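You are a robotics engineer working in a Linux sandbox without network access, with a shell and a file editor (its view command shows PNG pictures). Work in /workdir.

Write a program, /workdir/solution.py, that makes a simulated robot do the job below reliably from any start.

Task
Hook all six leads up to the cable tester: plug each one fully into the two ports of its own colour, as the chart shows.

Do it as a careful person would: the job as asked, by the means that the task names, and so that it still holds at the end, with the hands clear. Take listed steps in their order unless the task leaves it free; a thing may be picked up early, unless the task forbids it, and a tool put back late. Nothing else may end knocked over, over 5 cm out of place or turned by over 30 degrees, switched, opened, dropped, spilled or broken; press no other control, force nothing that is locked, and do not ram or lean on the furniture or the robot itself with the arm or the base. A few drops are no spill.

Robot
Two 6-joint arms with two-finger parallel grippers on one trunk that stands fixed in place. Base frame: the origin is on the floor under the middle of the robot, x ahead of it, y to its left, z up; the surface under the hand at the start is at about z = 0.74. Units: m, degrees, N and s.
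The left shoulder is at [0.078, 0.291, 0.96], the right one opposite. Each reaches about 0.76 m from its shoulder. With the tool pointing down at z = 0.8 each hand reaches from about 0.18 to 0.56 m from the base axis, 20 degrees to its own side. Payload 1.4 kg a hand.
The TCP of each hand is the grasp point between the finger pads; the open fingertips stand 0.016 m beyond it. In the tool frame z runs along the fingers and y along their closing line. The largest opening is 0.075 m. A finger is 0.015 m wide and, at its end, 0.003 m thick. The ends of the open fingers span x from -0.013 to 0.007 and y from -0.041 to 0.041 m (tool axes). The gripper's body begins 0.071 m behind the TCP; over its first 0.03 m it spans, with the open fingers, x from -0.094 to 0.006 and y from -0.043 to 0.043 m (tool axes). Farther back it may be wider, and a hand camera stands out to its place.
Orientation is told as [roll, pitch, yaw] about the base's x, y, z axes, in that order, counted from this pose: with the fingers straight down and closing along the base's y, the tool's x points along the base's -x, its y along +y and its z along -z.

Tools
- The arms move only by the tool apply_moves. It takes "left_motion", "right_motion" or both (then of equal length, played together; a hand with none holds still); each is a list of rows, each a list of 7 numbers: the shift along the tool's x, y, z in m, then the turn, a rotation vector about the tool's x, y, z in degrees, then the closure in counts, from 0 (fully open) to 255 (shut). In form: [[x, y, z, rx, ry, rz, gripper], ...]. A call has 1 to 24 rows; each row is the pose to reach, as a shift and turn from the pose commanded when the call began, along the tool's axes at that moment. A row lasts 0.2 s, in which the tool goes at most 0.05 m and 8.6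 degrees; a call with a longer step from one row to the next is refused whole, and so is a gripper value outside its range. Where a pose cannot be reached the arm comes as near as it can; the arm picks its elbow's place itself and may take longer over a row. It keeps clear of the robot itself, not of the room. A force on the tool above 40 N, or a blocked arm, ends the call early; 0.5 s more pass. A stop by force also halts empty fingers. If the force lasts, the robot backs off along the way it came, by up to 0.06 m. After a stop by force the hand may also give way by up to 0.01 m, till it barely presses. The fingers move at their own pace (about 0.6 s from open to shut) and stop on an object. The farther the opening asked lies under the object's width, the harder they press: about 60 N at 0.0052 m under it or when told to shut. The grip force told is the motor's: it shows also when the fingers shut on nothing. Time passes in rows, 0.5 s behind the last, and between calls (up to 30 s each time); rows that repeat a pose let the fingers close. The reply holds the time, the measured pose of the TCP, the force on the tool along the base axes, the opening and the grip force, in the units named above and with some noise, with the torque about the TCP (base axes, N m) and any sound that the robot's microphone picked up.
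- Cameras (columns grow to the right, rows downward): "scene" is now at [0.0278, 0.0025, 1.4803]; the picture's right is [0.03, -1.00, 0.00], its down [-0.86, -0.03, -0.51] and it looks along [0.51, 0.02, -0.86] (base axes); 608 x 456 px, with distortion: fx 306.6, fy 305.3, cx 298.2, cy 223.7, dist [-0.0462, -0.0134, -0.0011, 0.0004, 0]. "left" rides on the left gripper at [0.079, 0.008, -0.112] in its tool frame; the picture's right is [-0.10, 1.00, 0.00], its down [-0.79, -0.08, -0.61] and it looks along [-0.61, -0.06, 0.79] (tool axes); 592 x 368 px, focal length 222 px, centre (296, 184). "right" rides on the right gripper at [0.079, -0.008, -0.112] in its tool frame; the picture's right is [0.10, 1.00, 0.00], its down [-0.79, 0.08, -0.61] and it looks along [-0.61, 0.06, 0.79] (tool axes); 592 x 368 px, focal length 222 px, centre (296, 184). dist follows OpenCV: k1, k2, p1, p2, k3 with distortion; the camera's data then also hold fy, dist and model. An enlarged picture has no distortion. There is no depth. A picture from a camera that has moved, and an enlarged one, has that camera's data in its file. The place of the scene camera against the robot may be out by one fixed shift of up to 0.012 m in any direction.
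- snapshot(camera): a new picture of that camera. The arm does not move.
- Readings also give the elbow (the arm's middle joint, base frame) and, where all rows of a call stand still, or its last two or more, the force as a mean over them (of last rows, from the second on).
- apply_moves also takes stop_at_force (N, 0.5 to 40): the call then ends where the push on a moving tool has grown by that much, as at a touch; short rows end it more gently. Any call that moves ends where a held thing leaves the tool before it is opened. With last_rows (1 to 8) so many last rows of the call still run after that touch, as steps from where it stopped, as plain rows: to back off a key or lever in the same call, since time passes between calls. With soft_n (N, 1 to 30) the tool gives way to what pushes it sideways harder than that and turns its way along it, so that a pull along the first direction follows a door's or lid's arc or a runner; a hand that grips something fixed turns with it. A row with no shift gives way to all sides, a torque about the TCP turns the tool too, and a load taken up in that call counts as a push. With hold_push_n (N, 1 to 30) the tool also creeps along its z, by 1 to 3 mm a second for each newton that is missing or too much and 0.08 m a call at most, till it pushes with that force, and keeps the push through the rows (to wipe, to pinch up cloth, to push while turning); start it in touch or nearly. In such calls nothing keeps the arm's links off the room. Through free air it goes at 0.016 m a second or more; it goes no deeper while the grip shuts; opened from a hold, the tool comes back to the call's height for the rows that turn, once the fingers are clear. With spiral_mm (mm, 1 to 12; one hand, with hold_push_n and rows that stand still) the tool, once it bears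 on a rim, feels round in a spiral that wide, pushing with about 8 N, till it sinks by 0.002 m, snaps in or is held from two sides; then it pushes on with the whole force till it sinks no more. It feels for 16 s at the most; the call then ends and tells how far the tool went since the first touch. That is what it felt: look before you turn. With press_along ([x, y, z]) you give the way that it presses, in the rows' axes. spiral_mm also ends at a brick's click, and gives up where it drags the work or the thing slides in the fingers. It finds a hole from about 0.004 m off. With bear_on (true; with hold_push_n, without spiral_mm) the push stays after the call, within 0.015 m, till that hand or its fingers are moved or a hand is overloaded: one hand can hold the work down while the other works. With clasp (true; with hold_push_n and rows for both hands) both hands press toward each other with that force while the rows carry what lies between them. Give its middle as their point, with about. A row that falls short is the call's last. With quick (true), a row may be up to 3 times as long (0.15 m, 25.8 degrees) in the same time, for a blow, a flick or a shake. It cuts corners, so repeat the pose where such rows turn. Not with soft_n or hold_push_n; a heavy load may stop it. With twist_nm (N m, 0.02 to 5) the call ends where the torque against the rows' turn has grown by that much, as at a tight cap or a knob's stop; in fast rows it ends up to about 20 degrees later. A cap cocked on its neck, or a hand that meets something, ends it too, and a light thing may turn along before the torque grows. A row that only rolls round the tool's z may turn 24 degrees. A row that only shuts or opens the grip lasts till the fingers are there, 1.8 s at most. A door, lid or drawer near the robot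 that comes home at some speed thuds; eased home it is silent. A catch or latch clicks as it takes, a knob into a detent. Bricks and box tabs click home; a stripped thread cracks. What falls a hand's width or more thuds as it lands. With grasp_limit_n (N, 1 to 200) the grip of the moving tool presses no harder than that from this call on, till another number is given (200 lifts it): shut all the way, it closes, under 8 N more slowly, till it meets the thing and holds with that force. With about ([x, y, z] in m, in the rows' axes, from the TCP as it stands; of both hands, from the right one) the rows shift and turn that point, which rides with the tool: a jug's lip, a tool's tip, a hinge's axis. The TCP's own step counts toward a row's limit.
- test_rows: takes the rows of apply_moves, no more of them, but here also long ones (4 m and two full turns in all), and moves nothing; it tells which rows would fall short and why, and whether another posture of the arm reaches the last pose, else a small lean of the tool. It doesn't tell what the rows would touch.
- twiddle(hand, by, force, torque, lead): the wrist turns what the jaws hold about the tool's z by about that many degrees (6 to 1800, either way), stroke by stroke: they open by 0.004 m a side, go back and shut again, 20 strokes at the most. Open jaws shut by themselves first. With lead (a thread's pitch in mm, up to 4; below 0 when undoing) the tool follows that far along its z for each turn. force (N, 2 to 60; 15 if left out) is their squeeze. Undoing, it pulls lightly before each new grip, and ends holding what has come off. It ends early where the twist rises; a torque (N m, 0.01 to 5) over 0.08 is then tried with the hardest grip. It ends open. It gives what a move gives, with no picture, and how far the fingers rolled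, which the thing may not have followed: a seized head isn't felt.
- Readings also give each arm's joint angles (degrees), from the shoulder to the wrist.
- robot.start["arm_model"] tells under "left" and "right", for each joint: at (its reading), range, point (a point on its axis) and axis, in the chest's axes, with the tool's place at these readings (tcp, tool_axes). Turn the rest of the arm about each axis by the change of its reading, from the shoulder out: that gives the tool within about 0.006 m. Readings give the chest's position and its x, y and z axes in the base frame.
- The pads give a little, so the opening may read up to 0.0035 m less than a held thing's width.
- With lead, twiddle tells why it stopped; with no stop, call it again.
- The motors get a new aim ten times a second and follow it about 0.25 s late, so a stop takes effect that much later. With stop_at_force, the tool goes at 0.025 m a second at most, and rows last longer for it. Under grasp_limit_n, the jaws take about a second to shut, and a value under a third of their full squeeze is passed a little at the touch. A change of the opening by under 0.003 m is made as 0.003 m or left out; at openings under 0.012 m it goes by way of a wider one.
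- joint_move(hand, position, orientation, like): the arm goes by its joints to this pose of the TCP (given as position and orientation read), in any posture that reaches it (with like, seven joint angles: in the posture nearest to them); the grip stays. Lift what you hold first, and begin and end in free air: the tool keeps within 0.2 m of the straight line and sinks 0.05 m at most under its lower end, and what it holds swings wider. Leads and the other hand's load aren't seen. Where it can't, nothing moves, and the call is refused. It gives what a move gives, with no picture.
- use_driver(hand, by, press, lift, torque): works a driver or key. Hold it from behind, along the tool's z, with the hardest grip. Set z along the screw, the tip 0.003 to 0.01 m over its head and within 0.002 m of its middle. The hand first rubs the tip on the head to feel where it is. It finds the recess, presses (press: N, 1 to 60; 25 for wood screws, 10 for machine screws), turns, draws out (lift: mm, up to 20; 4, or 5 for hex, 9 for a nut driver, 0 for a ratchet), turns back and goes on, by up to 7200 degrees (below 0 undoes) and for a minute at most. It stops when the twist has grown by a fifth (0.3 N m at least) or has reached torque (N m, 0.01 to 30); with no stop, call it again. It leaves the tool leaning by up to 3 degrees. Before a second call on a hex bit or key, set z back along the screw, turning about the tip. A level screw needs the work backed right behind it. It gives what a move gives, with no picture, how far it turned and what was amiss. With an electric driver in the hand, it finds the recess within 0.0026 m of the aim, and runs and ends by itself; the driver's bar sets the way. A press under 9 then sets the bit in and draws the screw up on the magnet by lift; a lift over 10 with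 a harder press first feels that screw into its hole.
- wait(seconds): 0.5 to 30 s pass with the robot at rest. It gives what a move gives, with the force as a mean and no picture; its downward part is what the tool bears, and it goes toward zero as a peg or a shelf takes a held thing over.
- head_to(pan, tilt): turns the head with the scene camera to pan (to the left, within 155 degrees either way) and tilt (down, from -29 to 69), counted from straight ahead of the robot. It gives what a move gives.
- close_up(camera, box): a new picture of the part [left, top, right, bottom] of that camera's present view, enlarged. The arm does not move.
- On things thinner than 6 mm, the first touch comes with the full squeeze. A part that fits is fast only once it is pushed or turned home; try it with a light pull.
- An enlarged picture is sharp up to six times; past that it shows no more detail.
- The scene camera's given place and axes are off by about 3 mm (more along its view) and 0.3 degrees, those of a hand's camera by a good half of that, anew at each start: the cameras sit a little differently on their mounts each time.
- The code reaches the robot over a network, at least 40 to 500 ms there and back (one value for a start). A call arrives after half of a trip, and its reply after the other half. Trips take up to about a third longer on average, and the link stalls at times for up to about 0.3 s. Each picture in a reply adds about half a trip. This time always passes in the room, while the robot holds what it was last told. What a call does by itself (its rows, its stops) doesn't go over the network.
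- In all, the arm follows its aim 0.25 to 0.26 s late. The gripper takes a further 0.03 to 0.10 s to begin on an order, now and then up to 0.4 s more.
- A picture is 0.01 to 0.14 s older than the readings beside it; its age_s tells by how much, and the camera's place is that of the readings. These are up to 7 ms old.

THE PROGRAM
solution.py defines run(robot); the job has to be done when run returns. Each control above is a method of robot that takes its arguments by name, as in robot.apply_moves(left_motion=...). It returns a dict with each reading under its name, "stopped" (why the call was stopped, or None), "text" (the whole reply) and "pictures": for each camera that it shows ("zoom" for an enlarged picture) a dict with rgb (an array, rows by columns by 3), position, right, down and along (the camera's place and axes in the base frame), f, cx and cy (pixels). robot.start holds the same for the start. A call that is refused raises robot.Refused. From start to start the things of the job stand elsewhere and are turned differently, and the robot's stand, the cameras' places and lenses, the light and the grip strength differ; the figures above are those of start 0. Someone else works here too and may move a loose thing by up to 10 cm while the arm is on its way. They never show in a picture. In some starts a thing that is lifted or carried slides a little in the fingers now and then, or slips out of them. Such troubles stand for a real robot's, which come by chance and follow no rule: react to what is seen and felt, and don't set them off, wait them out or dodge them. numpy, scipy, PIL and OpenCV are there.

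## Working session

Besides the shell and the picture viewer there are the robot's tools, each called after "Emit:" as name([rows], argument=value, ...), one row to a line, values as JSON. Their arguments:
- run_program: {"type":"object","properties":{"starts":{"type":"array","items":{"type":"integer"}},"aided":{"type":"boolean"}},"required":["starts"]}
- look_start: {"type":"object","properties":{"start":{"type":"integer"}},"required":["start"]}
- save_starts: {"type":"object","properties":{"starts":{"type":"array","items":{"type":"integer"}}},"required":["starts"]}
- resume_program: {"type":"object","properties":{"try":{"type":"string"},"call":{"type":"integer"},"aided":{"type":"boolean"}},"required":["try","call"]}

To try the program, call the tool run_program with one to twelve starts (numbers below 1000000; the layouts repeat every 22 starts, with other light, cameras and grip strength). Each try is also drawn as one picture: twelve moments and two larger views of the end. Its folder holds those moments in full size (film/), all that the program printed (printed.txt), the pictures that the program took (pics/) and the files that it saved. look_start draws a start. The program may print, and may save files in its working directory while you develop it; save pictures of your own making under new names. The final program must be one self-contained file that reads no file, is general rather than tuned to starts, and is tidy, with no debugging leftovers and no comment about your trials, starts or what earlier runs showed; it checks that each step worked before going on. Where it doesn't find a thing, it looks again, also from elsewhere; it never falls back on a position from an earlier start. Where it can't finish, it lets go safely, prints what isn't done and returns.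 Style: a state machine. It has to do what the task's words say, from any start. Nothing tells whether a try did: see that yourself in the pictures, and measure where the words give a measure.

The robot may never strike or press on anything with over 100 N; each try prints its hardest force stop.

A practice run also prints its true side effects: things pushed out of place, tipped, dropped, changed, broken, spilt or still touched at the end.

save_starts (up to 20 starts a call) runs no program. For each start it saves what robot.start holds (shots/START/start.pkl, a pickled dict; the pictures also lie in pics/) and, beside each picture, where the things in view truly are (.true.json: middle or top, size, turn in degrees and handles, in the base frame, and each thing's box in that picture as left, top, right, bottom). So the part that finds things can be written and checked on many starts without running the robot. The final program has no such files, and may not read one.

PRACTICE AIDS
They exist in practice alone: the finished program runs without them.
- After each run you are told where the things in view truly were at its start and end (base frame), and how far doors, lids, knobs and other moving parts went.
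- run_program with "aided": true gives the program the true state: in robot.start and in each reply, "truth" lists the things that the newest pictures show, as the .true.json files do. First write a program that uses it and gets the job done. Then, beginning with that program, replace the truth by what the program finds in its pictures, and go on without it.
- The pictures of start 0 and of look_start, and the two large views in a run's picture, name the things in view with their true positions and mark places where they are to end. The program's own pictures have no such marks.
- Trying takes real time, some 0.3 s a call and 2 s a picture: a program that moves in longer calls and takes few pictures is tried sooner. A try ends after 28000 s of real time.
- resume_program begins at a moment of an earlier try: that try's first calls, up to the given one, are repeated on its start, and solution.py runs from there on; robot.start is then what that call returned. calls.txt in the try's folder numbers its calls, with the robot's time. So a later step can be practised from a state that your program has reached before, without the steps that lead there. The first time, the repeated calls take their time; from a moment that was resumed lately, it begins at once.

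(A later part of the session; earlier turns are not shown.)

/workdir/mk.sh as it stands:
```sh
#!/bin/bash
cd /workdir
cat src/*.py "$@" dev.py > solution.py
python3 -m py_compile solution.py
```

```bash
cd /workdir && cat src/80_*.py; cat dev.py
```

```text
# --------------------------------------------------------------------------
# The job, as a state machine: each state does one step, checks it and
# returns the next state.
# --------------------------------------------------------------------------

HEAD_POSES = ((0, 58), (14, 54), (-14, 54), (0, 45), (30, 50), (-30, 50))
SAFE_HEIGHT = 0.07              # a pinch this high clears the seated plugs and their cables
HOVER = 0.023
GAP, HIGH = 4 * MM, 0.7 * MM    # the pin's tip is lined up this far before and over the port's middle
SEATED_GAP = 2.6 * MM           # a plug that is seen to stand off farther is not home
BACKDROPS = {"white": "green", "black": "yellow"}
TABLE_SEARCH = pose_grid([span(0.015, 0.003), span(0.011, 0.0012), 0], [0, 0, span(16, 4)])
RAISED_SEARCH = pose_grid([span(0.009, 0.003), span(0.006, 0.0012), 0], [0, span(30, 15), span(12, 6)])
HAND_SEARCH = pose_grid([span(0.01, 0.002), 0, span(0.005, 0.001)], [0, span(21, 3), 0])
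MOVE_LIMIT, REFUSAL_LIMIT = 30, 4


class Job:
    def __init__(self, robot):
        self.link = Link(robot)
        self.head = Head(self.link)
        self.arms = [Arm(self.link, side) for side in ("left", "right")]
        self.seated = set()
        self.setbacks = {name: [] for name in PORTS}    # where each end was taken without getting it home
        self.moves_made = self.fruitless_looks = self.entries = self.refusals = 0
        self.layout = self.move = self.arm = self.end = None
        self.held = None            # the plug's pose in the pinch's frame
        self.bias = np.zeros(3)     # what the hand has to aim off to arrive
        self.depth = 0.0            # how far the pin is in its port

    def run(self):
        state = self.set_up
        while state:
            try:
                state = state()
            except self.link.robot.Refused:
                log("NOTE refused", __import__("traceback").format_exc())
                self.refusals += 1
                state = self.set_down if self.arm and self.refusals < REFUSAL_LIMIT else self.give_up

    # -- Getting ready

    def set_up(self):
        for arm in self.arms:
            arm.park()
        if not any(self.head.find_tester(*aim) for aim in HEAD_POSES):
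            return self.give_up
        return self.survey if all(self.calibrate(arm) for arm in self.arms) else self.give_up

    def calibrate(self, arm):
        """Finds the camera's place on the hand, then the hand's true pose from two looks at the ports."""
        arm.base, out = self.head.base, arm.outward
        for y in (0.42, 0.36, 0.24, 0.12):
            arm.move(pose([-0.2, y * out, 0.12], euler(pitch=35)), pace=0.04)
            if arm.find_mount():
                break
        good_looks = 0
        for x, y, z, pitch, yaw in ((-0.15, 0.25, 0.1, 10, -10), (-0.1, 0.12, 0.07, 0, 0),
                                    (-0.12, 0.18, 0.08, 5, 0), (-0.1, 0.22, 0.07, 0, 0)):
            arm.move(pose([x, y * out, z], euler(0, pitch, yaw * out)))
            good_looks += arm.look() is not None
            if good_looks == 2:
                break
        arm.move(at_height(arm.pinch, 0.15))
        arm.park()
        return good_looks == 2

    # -- Choosing

    def survey(self):
        self.layout = Layout(self.head.survey(wide=self.fruitless_looks > 0), set(self.seated))
        tag(seated=self.seated, setbacks={k: list(v) for k, v in self.setbacks.items()}, errors=[a.errors.copy() for a in self.arms])
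        if len(self.seated) == len(PORTS) or "pop" in self.link.sounds:
            return self.inspect
        return self.plan

    def plan(self):
        move = Planner(self.layout, self.arms, self.setbacks).best_move()
        return self.look_again if move is None else self.begin(move)

    def look_again(self):
        log("LOOK AGAIN")
        while self.fruitless_looks < 3:
            self.fruitless_looks += 1
            if self.head.find_tester(*HEAD_POSES[self.fruitless_looks % 3]):
                return self.survey
        return self.give_up

    def inspect(self):
        """Looks whether the plugs that were seated are still home, from elsewhere too if one seems not to be."""
        self.link.sounds = ""
        gaps = dict.fromkeys(sorted(self.seated), np.inf)
        for aim in HEAD_POSES[:3]:
            if max(gaps.values(), default=0) > SEATED_GAP and self.head.find_tester(*aim):
                gaps = {name: min(gap, self.head.plug_gap(*name)) for name, gap in gaps.items()}
        self.seated = {name for name, gap in gaps.items() if gap < np.inf}
        for name in sorted(self.seated):
            if gaps[name] > SEATED_GAP:
                self.seated.remove(name)
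                move = Planner(Layout(self.layout.table, set(self.seated)), self.arms, self.setbacks).reseat(name, gaps[name])
                return self.survey if move is None else self.begin(move)
        return self.finish if len(self.seated) == len(PORTS) else self.survey

    def begin(self, move):
        self.move, self.arm, self.end = move, move.arm, move.end
        tag(move=(self.end.name, self.arm.side, move.place @ move.stance, move.spot, move.way))
        log("=====", self.moves_made, *self.end.name, self.arm.side, move.way.upper(), show(move.place)[[0, 1, 5]], show(move.stance)[4:], "" if move.spot is None else show(move.spot)[[0, 1, 5]])
        self.moves_made += 1
        self.fruitless_looks = self.entries = 0
        return self.approach if self.moves_made <= MOVE_LIMIT else self.give_up

    def failed(self, state):
        self.setbacks[self.end.name].append(self.move.place[:2, 3])
        log("FAILED in", __import__("sys")._getframe(1).f_code.co_name)
        return state

    # -- Taking hold

    def approach(self):
        arm, grasp = self.arm, self.move.place @ self.move.stance
        arm.opening = self.move.opening
        if not arm.move(at_height(grasp, 0.14), shifted(grasp, SAFE_HEIGHT * UP), pace=0.04):
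            return self.failed(self.clear)
        arm.look()
        if not arm.move(shifted(grasp, HOVER * UP), pace=0.02):
            return self.failed(self.clear)
        arm.look()
        return self.take_cable if self.move.way == "tug" else self.take_plug

    def sight_plug(self):
        """The plug's pose as the hand's camera sees it, on the table or raised by a cable; None if not there."""
        arm, end, outline = self.arm, self.end, Silhouette(self.end.colour)
        middle = apply(end.plug, end.kind.middle)
        view = arm.zoom(apply(inv(arm.pinch), middle), 3)
        plug, share = outline.fit(view, inv(arm.camera), end.plug, TABLE_SEARCH, spread([6, 6, 1.5], [1, 2, 10]))
        log("  sight", show(offset(end.plug, plug)), share)
        for height in middle[2] + np.array([0.005, 0.015, 0.025]) if share < 0.6 else ():
            guess = shifted(end.plug, self.layout.table.along_sight(middle, height) - middle)
            raised, better = outline.fit(view, inv(arm.camera), guess, RAISED_SEARCH, spread(4, [15, 15, 10]))
            log("  sight raised", show(offset(end.plug, raised)), better)
            if better > share + 0.15:
                plug, share = raised, better - 0.15
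        return plug if share > (0.25 if self.move.way == "slide" else 0.4) else None

    def shut_at(self, place):
        """Lowers the fingers round a place, eases them off the table if they press on it, and shuts them."""
        arm, grasp = self.arm, place @ self.move.stance
        unloaded = arm.reading("force")[2]
        arm.move(shifted(grasp, 0.016 * UP), grasp, pace=0.008)
        push = arm.reading("force")[2] - unloaded
        if push > 9:
            arm.move(shifted(grasp, push / 8 * MM * UP))
        arm.grip(0)
        log("  shut", show(offset(grasp, arm.pinch)), "push", push, "width", arm.reading("gripper_width") / MM, self.end.kind.width / MM)

    def holding(self):
        width, kind = self.arm.reading("gripper_width"), self.end.kind
        if self.move.way == "tug":
            return 0.5 * MM < width < 8 * MM
        return (kind.height if self.move.way == "slide" else kind.width) - 3 * MM < width < kind.width + 0.3 * MM

    def take_plug(self):
        plug = self.sight_plug()
        if plug is None:
            return self.failed(self.clear)
        self.shut_at(place_on(plug, self.end.kind))
        held = inv(self.arm.pinch) @ plug
        self.held = pose([np.hypot(*held[:2, 3]), 0, held[2, 3]], euler(pitch=angles(held)[1]))
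        if not self.holding():
            return self.failed(self.let_go)
        return {"plug": self.carry, "lift": self.lay_down, "slide": self.drag, "reseat": self.reseat}[self.move.way]

    def take_cable(self):
        self.shut_at(at_height(self.move.place, -MM))
        self.arm.zoom([0, 0, 0.005], 2.5)  # DEV
        return self.drag if self.holding() else self.failed(self.let_go)

    # -- Carrying

    def drag(self):
        move, height = self.move, 5 * MM
        self.arm.move(at_height(self.arm.pinch, height), at_height(move.spot @ move.stance, height), pace=0.012)
        self.setbacks[self.end.name].append(move.place[:2, 3])
        return self.let_go

    def bring_to(self, target, retreat):
        """Draws the held plug back, lifts it over the other leads and brings it down to a pose."""
        start = self.arm.pinch
        back = shifted(start, -retreat * (start @ inv(self.move.stance))[:3, 0])
        way = offset(back, target)
        rise = 0.2 if self.layout.passes_loose_plugs(self.end, target[:2, 3]) else 0.05
        height = SAFE_HEIGHT + rise * np.linalg.norm((target - back)[:2, 3])
        over = [at_height(nudged(back, way * share), height) for share in (0.2, 0.7)]
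        return self.arm.move(at_height(back, start[2, 3] + 0.01), at_height(back, SAFE_HEIGHT), *over,
                             at_height(target, SAFE_HEIGHT), target, pace=0.025)

    def lay_down(self):
        arrived = self.bring_to(self.move.spot @ self.move.stance, self.layout.retreat(self.end))
        return self.let_go if arrived and self.holding() else self.failed(self.set_down)

    def put_back(self):
        """Lays the plug down near its port, to be taken anew."""
        self.move.stance = np.eye(4)
        planner = Planner(self.layout, self.arms, self.setbacks)
        move = planner.lift(self.end, [(self.arm, self.move.stance)], self.arm.pinch[:2, 3])
        self.move.spot = self.move.place if move is None else move.spot
        log("  put back", show(self.move.spot))
        return self.lay_down

    def pinch_for(self, depth, high=0.0):
        """The pinch's pose at which the pin is this deep in its port."""
        return pose(self.end.port + [depth - self.end.kind.pin, 0, high]) @ inv(self.held)

    def gauging_pose(self):
        """A pose in which the held plug stands out well from what the camera sees behind it."""
        if self.end.colour not in BACKDROPS:
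            return self.pinch_for(-0.015)
        sight = self.held[:3, 3] + 0.3 * self.end.kind.height * UP - self.arm.mount[:3, 3]
        band = PORTS[BACKDROPS[self.end.colour], self.end.box] + 0.018 * UP
        return pose(band - sight * (1 + 0.045 / sight[0]) - self.arm.mount[:3, 3])

    def carry(self):
        arrived = self.bring_to(self.gauging_pose(), self.layout.retreat(self.end))
        if not self.holding():
            return self.failed(self.set_down)
        return self.gauge if arrived else self.failed(self.put_back)

    # -- Plugging in

    def gauge(self):
        """Measures how the plug sits in the fingers, and whether it can go home like that."""
        arm = self.arm
        arm.look()
        view = arm.zoom(apply(self.held, self.end.kind.middle), 5)
        held, share = Silhouette(self.end.colour).fit(view, inv(arm.mount), self.held, HAND_SEARCH,
                                                      spread([3, 0.5, 3], [1, 8, 1]))
        log("  gauge", show(held), "change", show(offset(self.held, held))[[0, 2, 4]], share)
        if share < 0.35:
            return self.failed(self.put_back)
        self.held = held
        home = self.pinch_for(self.end.kind.pin)
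        log("  clearance", self.layout.clearance(home, self.end.kind.width) / MM)
        if self.layout.clearance(home, self.end.kind.width) < 3 * MM or not arm.joints_for(home)[1]:
            return self.failed(self.put_back)
        return self.line_up

    def tip(self, pinch):
        """Where the pin's tip is, from the middle of its port."""
        return apply(pinch @ self.held, [self.end.kind.pin, 0, 0]) - self.end.port

    def line_up(self):
        arm = self.arm
        self.bias = np.zeros(3)
        before = self.pinch_for(-0.015)
        way_in = [at_height(before, arm.pinch[2, 3]), before] if self.end.colour in BACKDROPS else []
        for attempt in range(6):
            arm.move(*way_in, shifted(self.pinch_for(-GAP, HIGH), self.bias), pace=0.012 if way_in else 0.006)
            way_in = []
            seen = arm.look() is not None
            miss = self.tip(arm.pinch) - [-GAP, 0, HIGH]
            log("    miss", miss / MM)
            if not self.holding():
                return self.failed(self.set_down)
            if seen and np.linalg.norm(miss[1:]) < (1.2 + 0.15 * attempt) * MM:
                return self.feed
            self.bias -= 0.6 * miss * (attempt > 0)
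        return self.withdraw

    def press(self, steps):
        """Goes through depths and forces along the pin, then looks how far off the port's axis its tip is."""
        axis, front = self.held[:3, 0], self.held[:3, 3]
        targets = [shifted(self.pinch_for(depth, HIGH * (depth < 2 * MM)), self.bias) for depth, _ in steps]
        heard = len(self.link.sounds)
        self.arm.follow(targets, [force * np.r_[axis, np.cross(front, axis)] for _, force in steps])
        if "snap" in self.link.sounds[heard:]:
            self.seated.add(self.end.name)
        seen = self.arm.look(learn=False)
        tip = self.tip(self.arm.pinch if seen is None else seen)
        log("    press to %.1f f %.0f" % (steps[-1][0] / MM, max(f for _, f in steps)), "tip", tip / MM, self.arm.reading("force"))
        self.depth = tip[0]
        return np.linalg.norm(tip[1:])

    def feed(self):
        """Eases the pin in by short steps, pressing harder only while it is on the port's axis."""
        force, goal = 3.0, max(self.end.kind.pin - 11 * MM, 3 * MM)
        aside = self.press([(-1.5 * MM, 0), (0, 0), (1.5 * MM, 0), (3 * MM, 0.5), (4 * MM, 1.5), (4 * MM, force)])
        for _ in range(12):
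            if self.end.name in self.seated or self.depth > (goal if force < 14 else 4 * MM) and aside < 3.5 * MM:
                return self.press_home
            if aside > (2.2 * MM if self.depth < 1.5 * MM else 3.5 * MM) or force > 14:
                break
            before = self.depth
            ahead = min(before + 5 * MM, self.end.kind.pin)
            aside = self.press([((before + ahead) / 2, force), (ahead, force + 2), (ahead, force + 2)])
            force += 3.5 * (self.depth < before + 2.5 * MM)
        return self.withdraw

    def reseat(self):
        """Takes a plug that was gripped part way out of its port as lined up."""
        tip = self.tip(self.arm.pinch)
        self.depth, self.bias = tip[0], tip * [0, 1, 1]
        return self.press_home

    def press_home(self):
        """Pushes harder each time till the plug snaps in. The wrist is relieved within each call."""
        for top in (20, 26, 32, 34, 34):
            if self.end.name in self.seated:
                break
            ahead = min(self.depth + 8 * MM, self.end.kind.pin)
            self.press([(ahead - MM, force) for force in np.linspace(8, top, 4)]
                       + [(ahead, top * share) for share in (1, 1, 0.66, 0.33, 0.05)])
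        self.arm.zoom([0, 0, 0.005], 4)  # DEV
        return self.let_go if self.end.name in self.seated else self.withdraw

    def withdraw(self):
        """Draws the pin out again, for another try or to lay the plug down."""
        log("WITHDRAW")
        self.arm.zoom([0, 0, 0.005], 4)  # DEV
        for force in (4, 8, 12, 12, 14, 14, 24, 14, 14):
            if self.depth < 1.5 * MM:
                break
            self.press([(self.depth - 2 * MM, -force / 2), (self.depth - 5 * MM, -force),
                        (self.depth - 6 * MM, -force), (self.depth - 6 * MM, -2)])
        self.seated.discard(self.end.name)
        self.arm.move(self.pinch_for(-0.015), pace=0.008)
        self.arm.take_up_slack()
        self.depth = 0.0
        self.entries += 1
        if not self.holding():
            return self.failed(self.set_down)
        if self.entries >= 4:
            return self.failed(self.put_back)
        target = self.gauging_pose()
        self.arm.move(at_height(self.arm.pinch, target[2, 3]), target)
        return self.gauge

    # -- Leaving

    def set_down(self):
        """Lowers whatever the fingers still hold to the table."""
        arm = self.arm
        if arm.opening == 0 and arm.reading("gripper_width") > 0.5 * MM:
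            below = at_height(arm.pinch, 2 * GRASP_HEIGHT)
            if self.layout.clearance(below, self.move.opening) > 3 * MM and arm.reaches(below):
                arm.move(below, pace=0.02)
            else:
                self.bring_to(self.move.place @ self.move.stance, 0.0)
        return self.let_go

    def let_go(self):
        arm = self.arm
        arm.move(arm.pinch)
        arm.grip(max(arm.reading("gripper_width") + 9 * MM, 14 * MM))
        return self.clear

    def clear(self):
        arm = self.arm
        start = arm.pinch
        arm.move(shifted(start @ pose([-4 * MM, 0, 0]), 0.05 * UP),
                 at_height(shifted(start, [-0.03, 0, 0]), 0.17), pace=0.025)
        arm.park()
        return self.survey

    def finish(self):
        log("FINISHED")
        print("All six leads are hooked up.")
        return None

    def give_up(self):
        log("GIVE UP")
        self.head.find_tester(0, 58)  # DEV
        missing = [f"{colour} {box}" for colour, box in PORTS if (colour, box) not in self.seated]
        print("Not plugged in:", ", ".join(missing))
        return None


def run(robot):
    Job(robot).run()
import pickle, time, traceback, zlib
np.set_printoptions(precision=2, suppress=True, linewidth=220)
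LOG=[]; LINES=[]; CLOCK=[0.0]
def log(*a):
    LINES.append('%4d %6.1f '%(len(LOG)-1,CLOCK[0])+' '.join(('%.2f'%x if isinstance(x,(float,np.floating)) else str(x)) for x in a))
def tag(**k): LOG[-1][3].update({a:(b.copy() if hasattr(b,'copy') else b) for a,b in k.items()})
def _slim(r):
    r=dict(r); r['pictures']={c:dict(p,rgb=cv2.imencode('.jpg',np.ascontiguousarray(p['rgb'][:,:,::-1]),[cv2.IMWRITE_JPEG_QUALITY,97,cv2.IMWRITE_JPEG_SAMPLING_FACTOR,cv2.IMWRITE_JPEG_SAMPLING_FACTOR_444])[1]) for c,p in r.get('pictures',{}).items()}
    return r
class Rec:
    def __init__(s,robot): s.r=robot; s.start=robot.start; s.Refused=robot.Refused; LOG.append(('start',{},_slim(robot.start),{}))
    def __getattr__(s,n):
        if n.startswith('__'): raise AttributeError(n)
        def f(**k):
            t=time.time(); r=getattr(s.r,n)(**k); LOG.append((n,k,_slim(r),dict(dt=time.time()-t)))
            CLOCK[0]=r.get('time_s',CLOCK[0])
            extra=[l for l in r['text'].split('\n') if not l.startswith(('left_','right_','time_s','chest','head pan','left joints','right joints','taken','stops so far')) and 'has an f' not in l]
            if extra: log('   >>',extra)
            return r
        return f
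_main=globals().get('experiment') or run
def run(robot):
    t=time.time(); c=time.process_time()
    try: _main(Rec(robot))
    except Exception: log(traceback.format_exc()); print(traceback.format_exc())
    pickle.dump(LOG,open('log.pkl','wb')); open('log.txt','w').write('\n'.join(LINES)+'\n'); print('real %.0f cpu %.0f'%(time.time()-t,time.process_time()-c))
def show(d):
    if d.shape==(4,4): return np.r_[d[:3,3]/MM,angles(d)].round(1)
    return np.r_[d[:3]/MM,np.degrees(d[3:])].round(1)
```

```bash
cd /workdir && cat x16.py; cat sm.sh lg.sh rv.py t17.py t16.py t20.py; ls runs
```

```text
def experiment(robot):
    job=Job(robot); job.set_up()
    def surv():
        lay=Layout(job.head.survey(wide=True),set()); tag(seated=set()); return lay
    lay=surv(); y0=-job.head.base[1,3]
    under={c:{o for n,e in lay.ends.items() if n[0]==c for o in COLOURS if o!=c and len(lay.table.crossings(c,e.cable,[o]))} for c in COLOURS}
    log(under)
    if under['yellow'] and under['black']: todo=[('yellow','peel'),('black','flat')]
    elif under['yellow']: todo=[('yellow','flat')]
    elif under['black']: todo=[('black','peel'),('red','peel')]
    else: todo=[('blue','peel')]
    for colour,way in todo:
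        P=Planner(lay,job.arms,job.setbacks); cands=[]
        for box in BOXES:
            e=lay.ends[colour,box]; pl=places_along(e.cable)
            oth=np.vstack([s for n,s in lay.strands.items() if n[0]!=colour])
            h=hindrance(pl,GRASP_ROOM,0,oth)
            cands+=[(abs(i-47)+30*h[i],i,e,pl[i]) for i in range(10,len(pl)) if h[i]<.5]
        for c,i,e,place in sorted(cands,key=lambda c:c[0]):
            g=[(a,s) for a,s in P.grips(place,GRASP_ROOM) if angles(s)[1]>30]
            if g: break
        arm,stance=min(g,key=lambda g:abs(heading(place@g[1])))
        job.layout=lay; job.begin(Move('tug',e,arm,stance,place)); log('index',i)
        job.approach(); job.shut_at(at_height(place,-MM))
        grasp=place@stance; out=np.sign(place[1,3])
        if job.holding():
            if way=='flat':
                for k in (1,2,3):
                    log(arm.move(at_height(shifted(grasp,[0.01*k,out*.085*k,0]),.01+.01*k),pace=.015),arm.reading('force')); job.link.snapshot('scene')
                arm.move(at_height(arm.pinch,.005),pace=.012)
            else:
                reach=max(i,94-i)*STRIDE+.05
                home={'yellow':.38,'black':-.38,'red':-.07,'blue':.2}[colour]
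                for k in (1,2):
                    log(arm.move(at_height(shifted(grasp,[.04*k,0,0]),(reach+.02)*k/2),pace=.02),arm.reading('force')); job.link.snapshot('scene')
                mid=np.mean([lay.ends[colour,b].point for b in BOXES],axis=0)-e.cable[-1]; turn=-np.degrees(np.arctan2(mid[1],mid[0]))
                R=euler(yaw=turn)@grasp[:3,:3]; xe=job.head.base[0,3]+.255
                log(arm.move(pose([xe+reach-.06,home,reach+.02],R),pace=.02)); job.link.snapshot('scene')
                log(arm.move(pose([xe+reach/2-.04,home,reach/2],R),pace=.015)); job.link.snapshot('scene')
                log(arm.move(pose([xe,home,.03],R),pose([xe,home,.006],R),pace=.015))
        job.let_go(); job.clear(); lay=surv()
#!/bin/bash
# one line per move
for d in "$@"; do echo "## $d"; python3 - $d <<'P'
import sys,re
out=[]
for l in open(sys.argv[1]+'/log.txt'):
    b=re.sub(r'\s+',' ',l[11:]).strip()
    if b.startswith('====='):
        w=b.split(); out.append('\n%s@%s %s-%s %s %s'%(w[1],l[:4].strip(),w[2],w[3][0],w[4][0],w[5]))
    elif b.startswith('FAILED'): out.append(' F:'+b[10:])
    elif b.startswith(('WITHDRAW','LOOK AGAIN','GIVE UP','FINISHED','SLACK','put back','NOTE')): out.append(' '+b[:60 if b.startswith('NOTE') else 8])
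    elif b.startswith('>>'): out.append(' '+' '.join(re.findall(r"heard: ([^']*)",b))+(' BLOCK' if 'blocked' in b else ' STOP' if 'stopped' in b else ''))
    elif 'Error' in l or 'Refused' in l: out.append(' '+l.strip())
s=''.join(out); s=re.sub(r'\n(\d+)@\d+ (\w\w\w)\w*-(\w) \w PLUG +snap( BLOCK)?(?=\n)',r' |\2\3',s)
print(s)
P
done
#!/bin/bash
# lg.sh RUN_START first last : log lines of calls
d=$(ls -d runs/$(printf %03d ${1%_*})_start${1#*_}); awk -v a=$2 -v b=$3 '$1>=a && $1<=b' $d/log.txt | cut -c1-4,12- | sed 's/  */ /g' | cut -c1-${4:-200}
# rv.py cols scale RUN:idx,idx ...
from rev import *
import os
ims=[]
for a in sys.argv[3:]:
    r,idx=a.split(':'); L=load(r); ls=list(layouts(L)); n=-1; by={}
    for i,t in ls:
        mv=t.get('move') or next((l[3]['move'] for l in L[i+1:i+14] if 'move' in l[3] and 'to_camera' not in l[3]),None)
        by[n+1]=(i,t,mv); n+=mv is not None
    for k in parse(idx.split(',')):
        if k in by: i,t,mv=by[k]; ims.append(draw(build(L,i),mv,'%s:%d'%(r,k),strands=bool(os.environ.get('S'))))
mont.mont(ims,'v/a.png',int(sys.argv[1]),float(sys.argv[2]))
# replan offline: t17.py cols scale RUN:idx,idx ...
from rev import *
ims=[]
for a in sys.argv[3:]:
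    r,idx=a.split(':'); L=load(r); ls=list(layouts(L))
    base=[l[3]['base'] for l in L if 'base' in l[3]][0]
    for k in parse(idx.split(',')):
        i,t=ls[k]; t.setdefault('base',base); lay=build(L,i); arms=arms_of(L,base)
        for arm,e in zip(arms,t['errors']): arm.errors=e
        t0=time.time(); print(r,k,end=''); m=Planner(lay,arms,t.get('setbacks',{n:[] for n in PORTS})).best_move()
        if m: print('   ->',m.way,m.end.name,m.arm.side,show(m.stance)[4:],'%.1fs'%(time.time()-t0))
        ims.append(draw(lay,m and (m.end.name,m.arm.side,m.place@m.stance,m.spot,m.way),'%s:%d'%(r,k),strands=False))
mont.mont(ims,'v/a.png',int(sys.argv[1]),float(sys.argv[2]))
from draw import *
ims=[]
for s in range(11):
    L=load(f'9_{s}'); base=L[7][3]['base']; views=[view_of(l) for l in L[7:10]]
    t=time.time(); lay=Layout(TableMap(views,inv(base@views[0].read),base),set()); t1=time.time()
    print(s,round(t1-t,1),show(base),lay.table.scores)
    im=draw(lay,None,str(s),strands=False)
    ims.append(im)
mont.mont(ims,'v/a.png',3,.75)
from off import *
def track(r):
    L=load(r); out={}
    for side in ('left','right'):
        ch=Chain(L[0][2],side); T=None; rec=[]; q=ch.home
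        for i,(n,k,rep,t) in enumerate(L):
            if 'left_position' not in rep: continue
            tool=pose(rep[side+'_position'],euler(*rep[side+'_orientation'])@FINGERS_DOWN)
            if n=='joint_move' and k['hand']==side: T=pose(k['position'],euler(*k['orientation'])@FINGERS_DOWN)
            elif n=='apply_moves' and side+'_motion' in k and T is not None:
                row=np.array(k[side+'_motion'][-1]); T=nudged(T,np.r_[row[:3],np.radians(row[3:6])])
                if rep['stopped'] or 'out of reach' in rep['text']: T=None; continue
            else: continue
            read=ch.solve(tool@PINCH,np.radians(rep[side+'_joint angles'])[JOINTS])[0]; cmd=ch.solve(T@PINCH,read)[0]
            rec.append((i,np.degrees(cmd),np.degrees(read),np.degrees(read-q),rep[side+'_force'])); q=read
        out[side]=rec
    return out
if __name__=='__main__':
    for s in (0,1,3,5,8,10):
        o=track('15_%d'%s)
        for side,rec in o.items():
            gap=np.array([r[1]-r[2] for r in rec]); mv=np.array([r[3] for r in rec]); small=np.abs(mv).max(1)<12
            up=[np.median(gap[small&(mv[:,j]>.25),j]) for j in range(6)]; dn=[np.median(gap[small&(mv[:,j]<-.25),j]) for j in range(6)]
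            print(s,side[0],'band',(np.array(up)-dn)/2,'sag',(np.array(up)+dn)/2)
    for r in track('15_1')['left']:
        if 305<r[0]<340: print(r[0],r[1]-r[2],r[3],r[4])
002_start0
003_start0
004_start0
005_start0
006_start0
007_start0
008_start0
009_start0
009_start1
009_start10
009_start2
009_start3
009_start4
009_start5
009_start6
009_start7
009_start8
009_start9
010_start0
011_start0
012_start3
012_start6
013_start0
013_start1
013_start2
013_start3
014_start1
015_start0
015_start1
015_start10
015_start3
015_start5
015_start8
016_start0
016_start3
016_start8
016_start9
017_start0
017_start10
017_start3
017_start7
017_start9
```

```bash
cd /workdir && ./mk.sh && cat rev.py draw.py off.py && python3 t16.py
```

```text
# usage: rev.py run cols scale [first last | list]
from draw import *
def layouts(L):
    for i,l in enumerate(L):
        if 'to_camera' in l[3]: yield i,l[3]
def build(L,i):
    t=L[i][3]; return Layout(TableMap([view_of(l) for l in L[i+1-t['views']:i+1]],t['to_camera'],t.get('base',L[6][3].get('base'))),t['seated'])
def parse(args): return [i for a in args for i in (range(int(a.split('-')[0]),int(a.split('-')[1])+1) if '-' in a else [int(a)])]
if __name__=='__main__':
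    L=load(sys.argv[1]); ims=[]; want=parse(sys.argv[4:]); import os
    for k,(i,t) in enumerate(layouts(L)):
        if want and k not in want: continue
        ims.append(draw(build(L,i),t.get('move'),'%d'%k,strands=bool(os.environ.get('S'))))
    mont.mont(ims,'v/a.png',int(sys.argv[2]),float(sys.argv[3]))
from off import *
COL=dict(zip(COLOURS,[(0,0,255),(255,80,0),(255,0,255),(0,255,255),(0,255,0),(255,255,255)]))
def poly(im,p,c,closed=False,w=1): cv2.polylines(im,[(map_cells(p)*16).astype(np.int32)],closed,c,w,cv2.LINE_AA,4)
def draw(lay,move=None,txt='',strands=True):
    M=lay.table; im=np.clip(M.rgb[:,:,::-1]*1.25,0,255).astype(np.uint8).copy()
    for n,p in PORTS.items(): cv2.circle(im,tuple(map_cells(p+[.012,0,0]).astype(int)),6,COL[n[0]] if n[0]!='black' else (0,0,0),-1 if n in lay.seated else 1)
    if strands:
        for n,pts in lay.strands.items():
            for p in map_cells(pts)[::2]: cv2.circle(im,tuple(p.astype(int)),1,(255,0,255) if n in lay.seated else (255,255,0),-1)
    for n,e in lay.ends.items():
        cv2.putText(im,n[1][0],tuple(map_cells(e.point+[.035,.005]).astype(int)),0,.5,COL[n[0]],1)
    if move:
        for G,c in ((move[2],(0,0,255)),(move[3],(0,160,0))):
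            if G is not None: poly(im,apply(G,[[0,.015,0],[0,-.015,0],[0,0,0],[.015,0,0]]),c,w=2)
        txt+=" %s %s %s %s"%(move[0][0],move[0][1][0],move[1][0],move[4] if len(move)>4 else "")
    cv2.putText(im,txt,(110,55),0,.7,(0,0,0),2)
    return im[40:365,70:-70]
def arms_of(L,base):
    st=dict(L[0][2]); st['pictures']={c:pic(p) for c,p in st['pictures'].items()}
    class R: start=st
    link=Link(R); arms=[Arm(link,s) for s in ('left','right')]
    for a in arms: a.base=base
    return arms
import glob,pickle,sys,time
for _f in sorted(glob.glob('/workdir/src/*.py')): exec(compile(open(_f).read(),_f,'exec'))
import mont
np.set_printoptions(precision=2,suppress=True,linewidth=220)
def log(*a): print(*a)
def tag(**k): pass
def pic(p):
    if p['rgb'].ndim<3: p=dict(p,rgb=cv2.imdecode(p['rgb'],1)[:,:,::-1])
    return p
def view_of(l):
    return View(pic(list(l[2]['pictures'].values())[0]))
def folder(n):
    n=str(n).split('_'); return glob.glob('/workdir/runs/%03d_%s'%(int(n[0]),'start'+n[1] if n[1:] else '*'))[0]
def load(n): return pickle.load(open(folder(n)+'/log.pkl','rb'))
def show(d):
    if d.shape==(4,4): return np.r_[d[:3,3]/MM,angles(d)].round(1)
    return np.r_[d[:3]/MM,np.degrees(d[3:])].round(1)
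def bgr(v,gamma=1): return np.ascontiguousarray((255*(v.rgb/255)**gamma).astype(np.uint8)[:,:,::-1])
0 1.0 [-556.8  -48.1 -748.    -0.    -0.3   -0.1] {'red': [1.21, 1.16], 'blue': [1.16, 1.15], 'black': [1.2, 1.15], 'yellow': [1.19, 1.19], 'green': [1.17, 1.14], 'white': [1.02, 0.97]}
1 1.1 [-505.4   -4.9 -748.7   -0.3   -0.1   -0.3] {'red': [1.11, 1.1], 'blue': [1.18, 1.15], 'black': [1.19, 1.14], 'yellow': [1.21, 1.2], 'green': [1.17, 1.16], 'white': [0.97, 0.96]}
2 0.9 [-495.7  156.  -754.4    0.3   -0.4    0.2] {'red': [1.12, 1.12], 'blue': [1.26, 1.25], 'black': [1.13, 1.11], 'yellow': [1.21, 1.19], 'green': [1.19, 1.19], 'white': [1.02, 0.98]}
3 1.0 [-558.6    0.6 -756.2    0.1   -0.     0. ] {'red': [1.24, 1.18], 'blue': [1.12, 1.12], 'black': [1.09, 1.08], 'yellow': [1.19, 1.19], 'green': [1.16, 1.16], 'white': [0.99, 0.98]}
4 0.9 [-549.8  104.5 -753.1    0.2   -0.4   -0.2] {'red': [1.06, 1.06], 'blue': [1.18, 1.12], 'black': [1.12, 1.12], 'yellow': [1.21, 1.21], 'green': [1.16, 1.15], 'white': [0.89, 0.88]}
5 0.9 [-548.3    2.2 -752.     0.1   -0.3    0.2] {'red': [1.19, 1.12], 'blue': [1.26, 1.18], 'black': [1.11, 1.1], 'yellow': [1.19, 1.18], 'green': [1.16, 1.16], 'white': [1.09, 1.03]}
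6 1.0 [-560.6  -12.5 -753.2   -0.4   -0.     0.1] {'red': [1.25, 1.24], 'blue': [1.14, 1.13], 'black': [1.17, 1.16], 'yellow': [1.22, 1.2], 'green': [1.18, 1.18], 'white': [1.02, 1.01]}
7 1.0 [-556.7  -45.2 -756.4    0.1   -0.2    0.2] {'red': [1.23, 1.22], 'blue': [1.09, 1.08], 'black': [1.1, 1.06], 'yellow': [1.22, 1.21], 'green': [1.15, 1.15], 'white': [0.94, 0.93]}
8 1.0 [-547.1  102.4 -752.4    0.1   -0.3   -0.1] {'red': [1.2, 1.15], 'blue': [1.1, 1.03], 'black': [1.1, 1.08], 'yellow': [1.2, 1.19], 'green': [1.19, 1.18], 'white': [1.0, 1.0]}
9 1.0 [-556.8   -3.3 -749.4   -0.    -0.2   -0.2] {'red': [1.25, 1.22], 'blue': [1.17, 1.17], 'black': [1.08, 1.06], 'yellow': [1.18, 1.17], 'green': [1.17, 1.16], 'white': [1.01, 0.98]}
10 1.1 [-548.6  146.5 -754.8   -0.1   -0.4   -0.1] {'red': [1.12, 1.11], 'blue': [1.25, 1.22], 'black': [1.08, 1.04], 'yellow': [1.19, 1.16], 'green': [1.21, 1.2, 0.7], 'white': [1.0, 0.99]}
```

View /workdir/v/a.png

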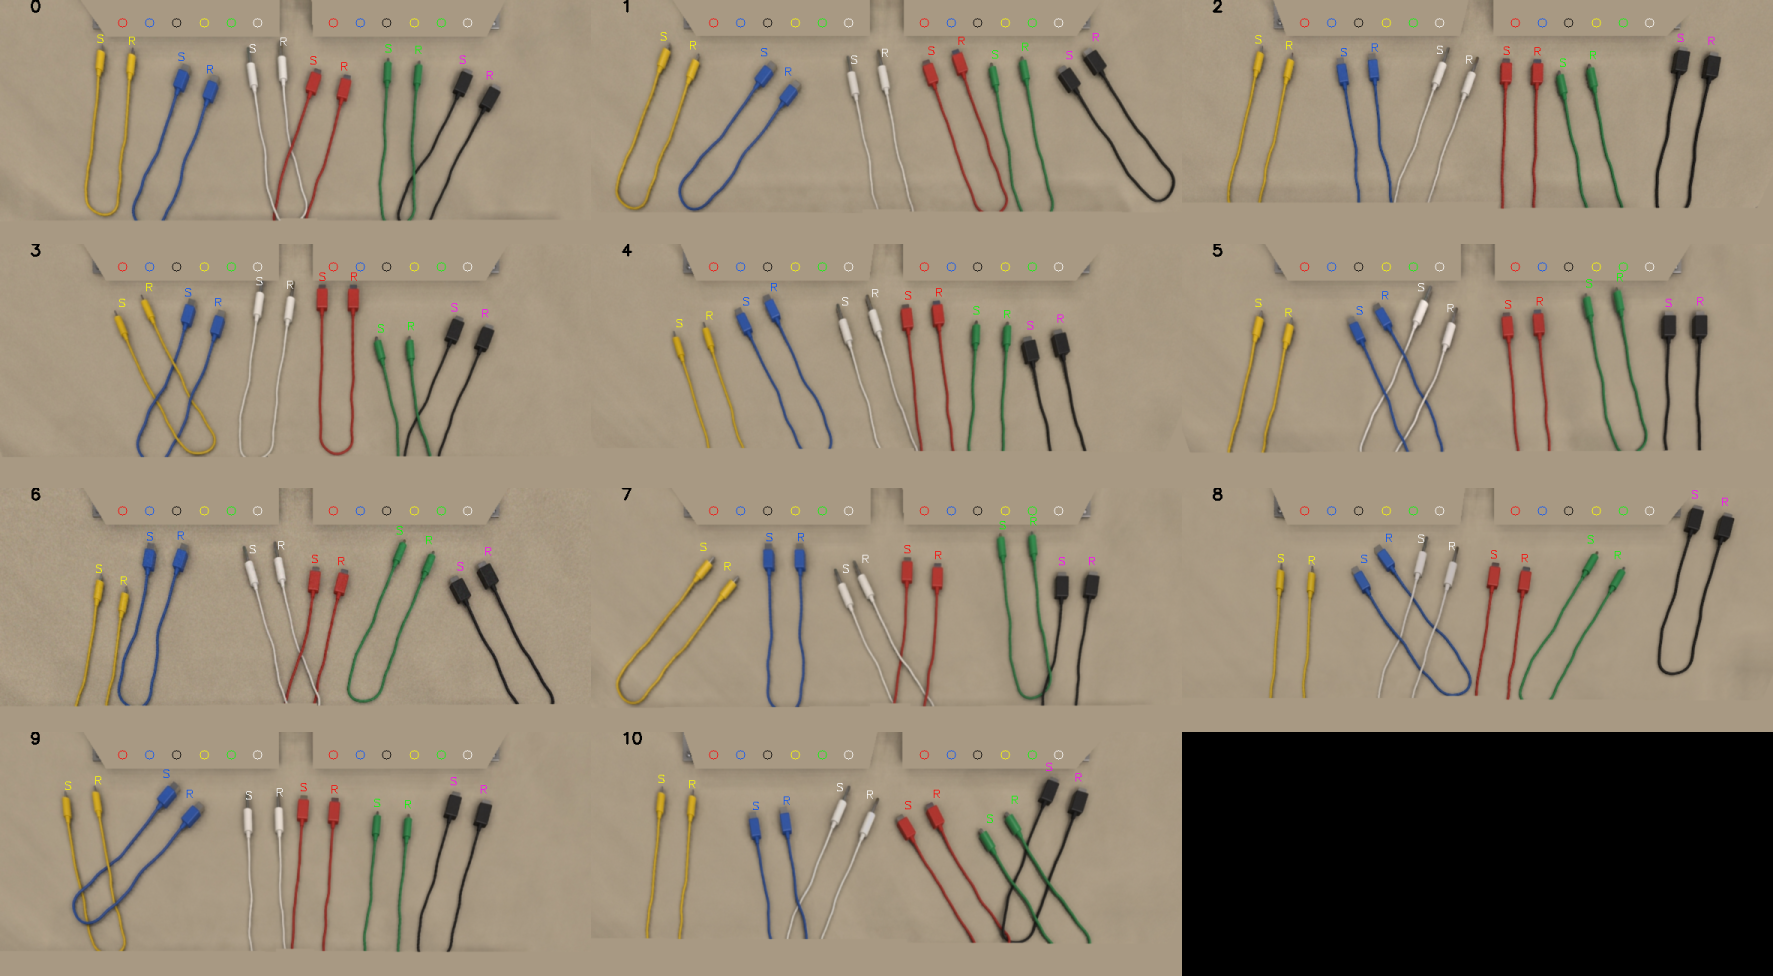

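```bash
cd /workdir && ./sm.sh runs/015_start1 runs/015_start3 runs/015_start0 && python3 rv.py 4 .6 15_3:0-19
```

```text
## runs/015_start1
 |whiS
1@55 red-S r LIFT |redR |bluS
4@128 green-R r PLUG WITHDRAW WITHDRAW snap
5@209 red-S l PLUG WITHDRAW snap |whiR
7@298 blue-R l PLUG WITHDRAW WITHDRAW WITHDRAW WITHDRAW F:withdraw put back |greS |bluR
10@442 black-S r LIFT |blaR |blaS
13@515 yellow-R l LIFT  STOP F:lay_down
14@531 yellow-S l PLUG  BLOCK  BLOCK  BLOCK  BLOCK WITHDRAW snap
15@595 yellow-R l LIFT
16@610 yellow-R r PLUG  STOP WITHDRAW snap FINISHED
## runs/015_start3
 |whiS
1@59 red-S r LIFT |redR |bluS |greR
5@156 white-R r PLUG  BLOCK  BLOCK snap BLOCK |redS |greS
8@257 black-S r TUG
9@273 yellow-S l TUG |bluR
11@313 yellow-R l LIFT pop |redS
13@371 yellow-R l LIFT  STOP F:take_plug
14@385 yellow-R l LIFT
15@401 yellow-S l SLIDE
16@416 yellow-S l SLIDE
17@431 yellow-S l SLIDE
18@446 yellow-R l LIFT
19@461 yellow-R l LIFT
20@476 yellow-S l LIFT
21@491 yellow-S l LIFT
22@506 yellow-R r LIFT |yelS |yelR
25@577 black-S r LIFT |blaR
27@618 black-S l PLUG snap FINISHED
## runs/015_start0
 |whiS |redR |bluS |greR |whiR
5@174 black-S r TUG
6@189 black-R r TUG
7@204 red-S l TUG
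8@220 red-S r TUG F:take_cable
9@234 red-S r TUG F:take_cable
10@248 red-S l TUG |bluR |greS
13@327 red-S l TUG F:take_cable
14@342 yellow-R l LIFT |yelS
16@383 yellow-R r PLUG  BLOCK  BLOCK  BLOCK WITHDRAW  STOP WITHDRAW WITHDRAW snap
17@481 red-S l TUG  STOP
18@498 black-S r LIFT
19@514 black-S l TUG
20@529 black-S r TUG  |blaR
22@572 black-S r TUG  STOP F:take_cable
23@586 black-S r TUG F:take_cable
24@601 red-S l TUG F:take_cable
25@616 black-S r TUG
26@632 red-S l TUG
27@647 black-S l TUG 
28@663 red-S r TUG
29@678 black-S l TUG 
30@694 red-S l PLUG GIVE UP
```

View /workdir/v/a.png

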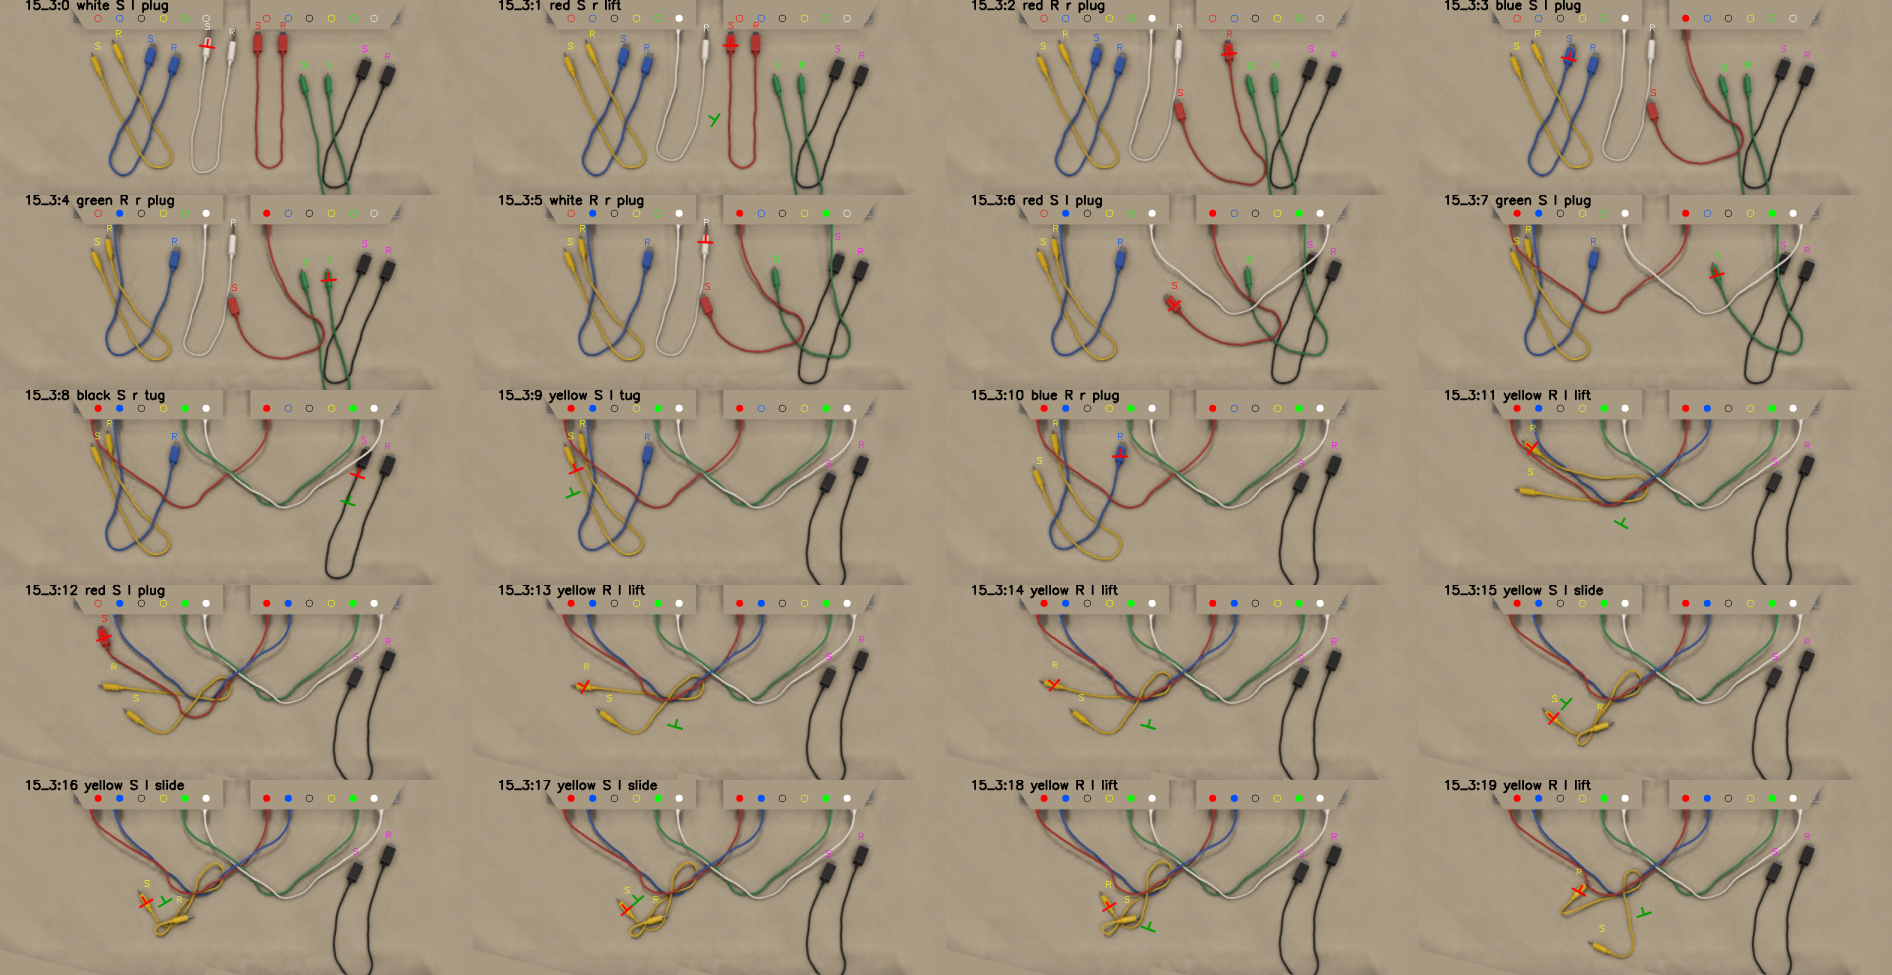

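```bash
cd /workdir && cat t19.py | head -8; python3 t19.py 3 .62 16_0:0-2 16_3:0-2 16_8:0-1; for s in 0 3 8; do grep -E "=====|index|>>|shut" runs/016_start$s/log.txt | cut -c1-190; done
```

```text
from rev import *
ims=[]
for a in sys.argv[3:]:
    r,idx=a.split(':'); L=load(r); ls=list(layouts(L))
    for k in parse(idx.split(',')):
        lay=build(L,ls[k][0]); ims.append(draw(lay,ls[k][1].get('move'),'%s:%d'%(r,k),strands=False))
mont.mont(ims,'v/a.png',int(sys.argv[1]),float(sys.argv[2]))
  30   23.7 ===== 0 black SEND right TUG [-303.2 -172.4   -8.5] [40.  0.] 
  30   23.7 index 43
  36   36.2   shut [-0.1 -0.2  0.1  0.  -0.1 -0.1] push 1.10 width 2.20 21.00
  57   59.4 ===== 1 red RETURN left TUG [-314.2  -17.5  -17. ] [40.  0.] 
  57   59.4 index 40
  64   72.3   shut [-3.6  5.8  1.5  1.3  0.2  0.9] push 11.50 width 3.20 18.00
  67   76.4    >> ['left hand out of reach, approached as far as the arm can: row 4 (row 4: joint 4 at its end (1 is at the shoulder); short by 0.012 m and 0.0 degrees)']
  69   77.4    >> ['left hand out of reach, approached as far as the arm can: row 1 (row 1: joint 4 at its end (1 is at the shoulder); short by 0.019 m and 1.0 degrees)']
  71   79.6    >> ['left hand out of reach, approached as far as the arm can: row 7 (row 7: joint 4 at its end (1 is at the shoulder); short by 0.008 m and 1.0 degrees)']
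  30   33.8 ===== 0 yellow SEND left TUG [-297.4  159.3   91. ] [ 40. 180.] 
  30   33.8 index 47
  36   53.1   shut [ 1.2  0.1 -0.8 -0.  -0.1 -0. ] push 0.30 width 2.40 12.00
  57   83.2 ===== 1 black RETURN right TUG [-290.3 -242.5  -19.5] [40.  0.] 
  57   83.2 index 34
  63  100.9   shut [ 0.8  0.1 -0.6 -0.1 -0.1  0.3] push -0.30 width 2.90 21.00
  30   26.9 ===== 0 blue SEND right TUG [-291.3   29.5  108.5] [ 40. 180.] 
  30   26.9 index 47
  36   40.5   shut [-0.1  2.3 -0.4  0.4 -0.   0.1] push 3.30 width 2.40 16.00
  41   48.0    >> ['right hand out of reach, approached as far as the arm can: row 4 (row 4: joint 4, 6 at its end (1 is at the shoulder); short by 0.01 m and 1.0 degrees)']
  43   49.3    >> ['right hand out of reach, approached as far as the arm can: row 1 (row 1: joint 4, 6 at its end (1 is at the shoulder); short by 0.011 m and 2.0 degrees)']
  45   50.7    >> ['right hand out of reach, approached as far as the arm can: row 1 (row 1: joint 6 at its end (1 is at the shoulder); short by 0.01 m and 2.0 degrees)']
  48   54.0    >> ['right hand out of reach, approached as far as the arm can: row 2 (row 2: joint 4, 6 at its end (1 is at the shoulder); short by 0.018 m and 2.0 degrees)']
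```

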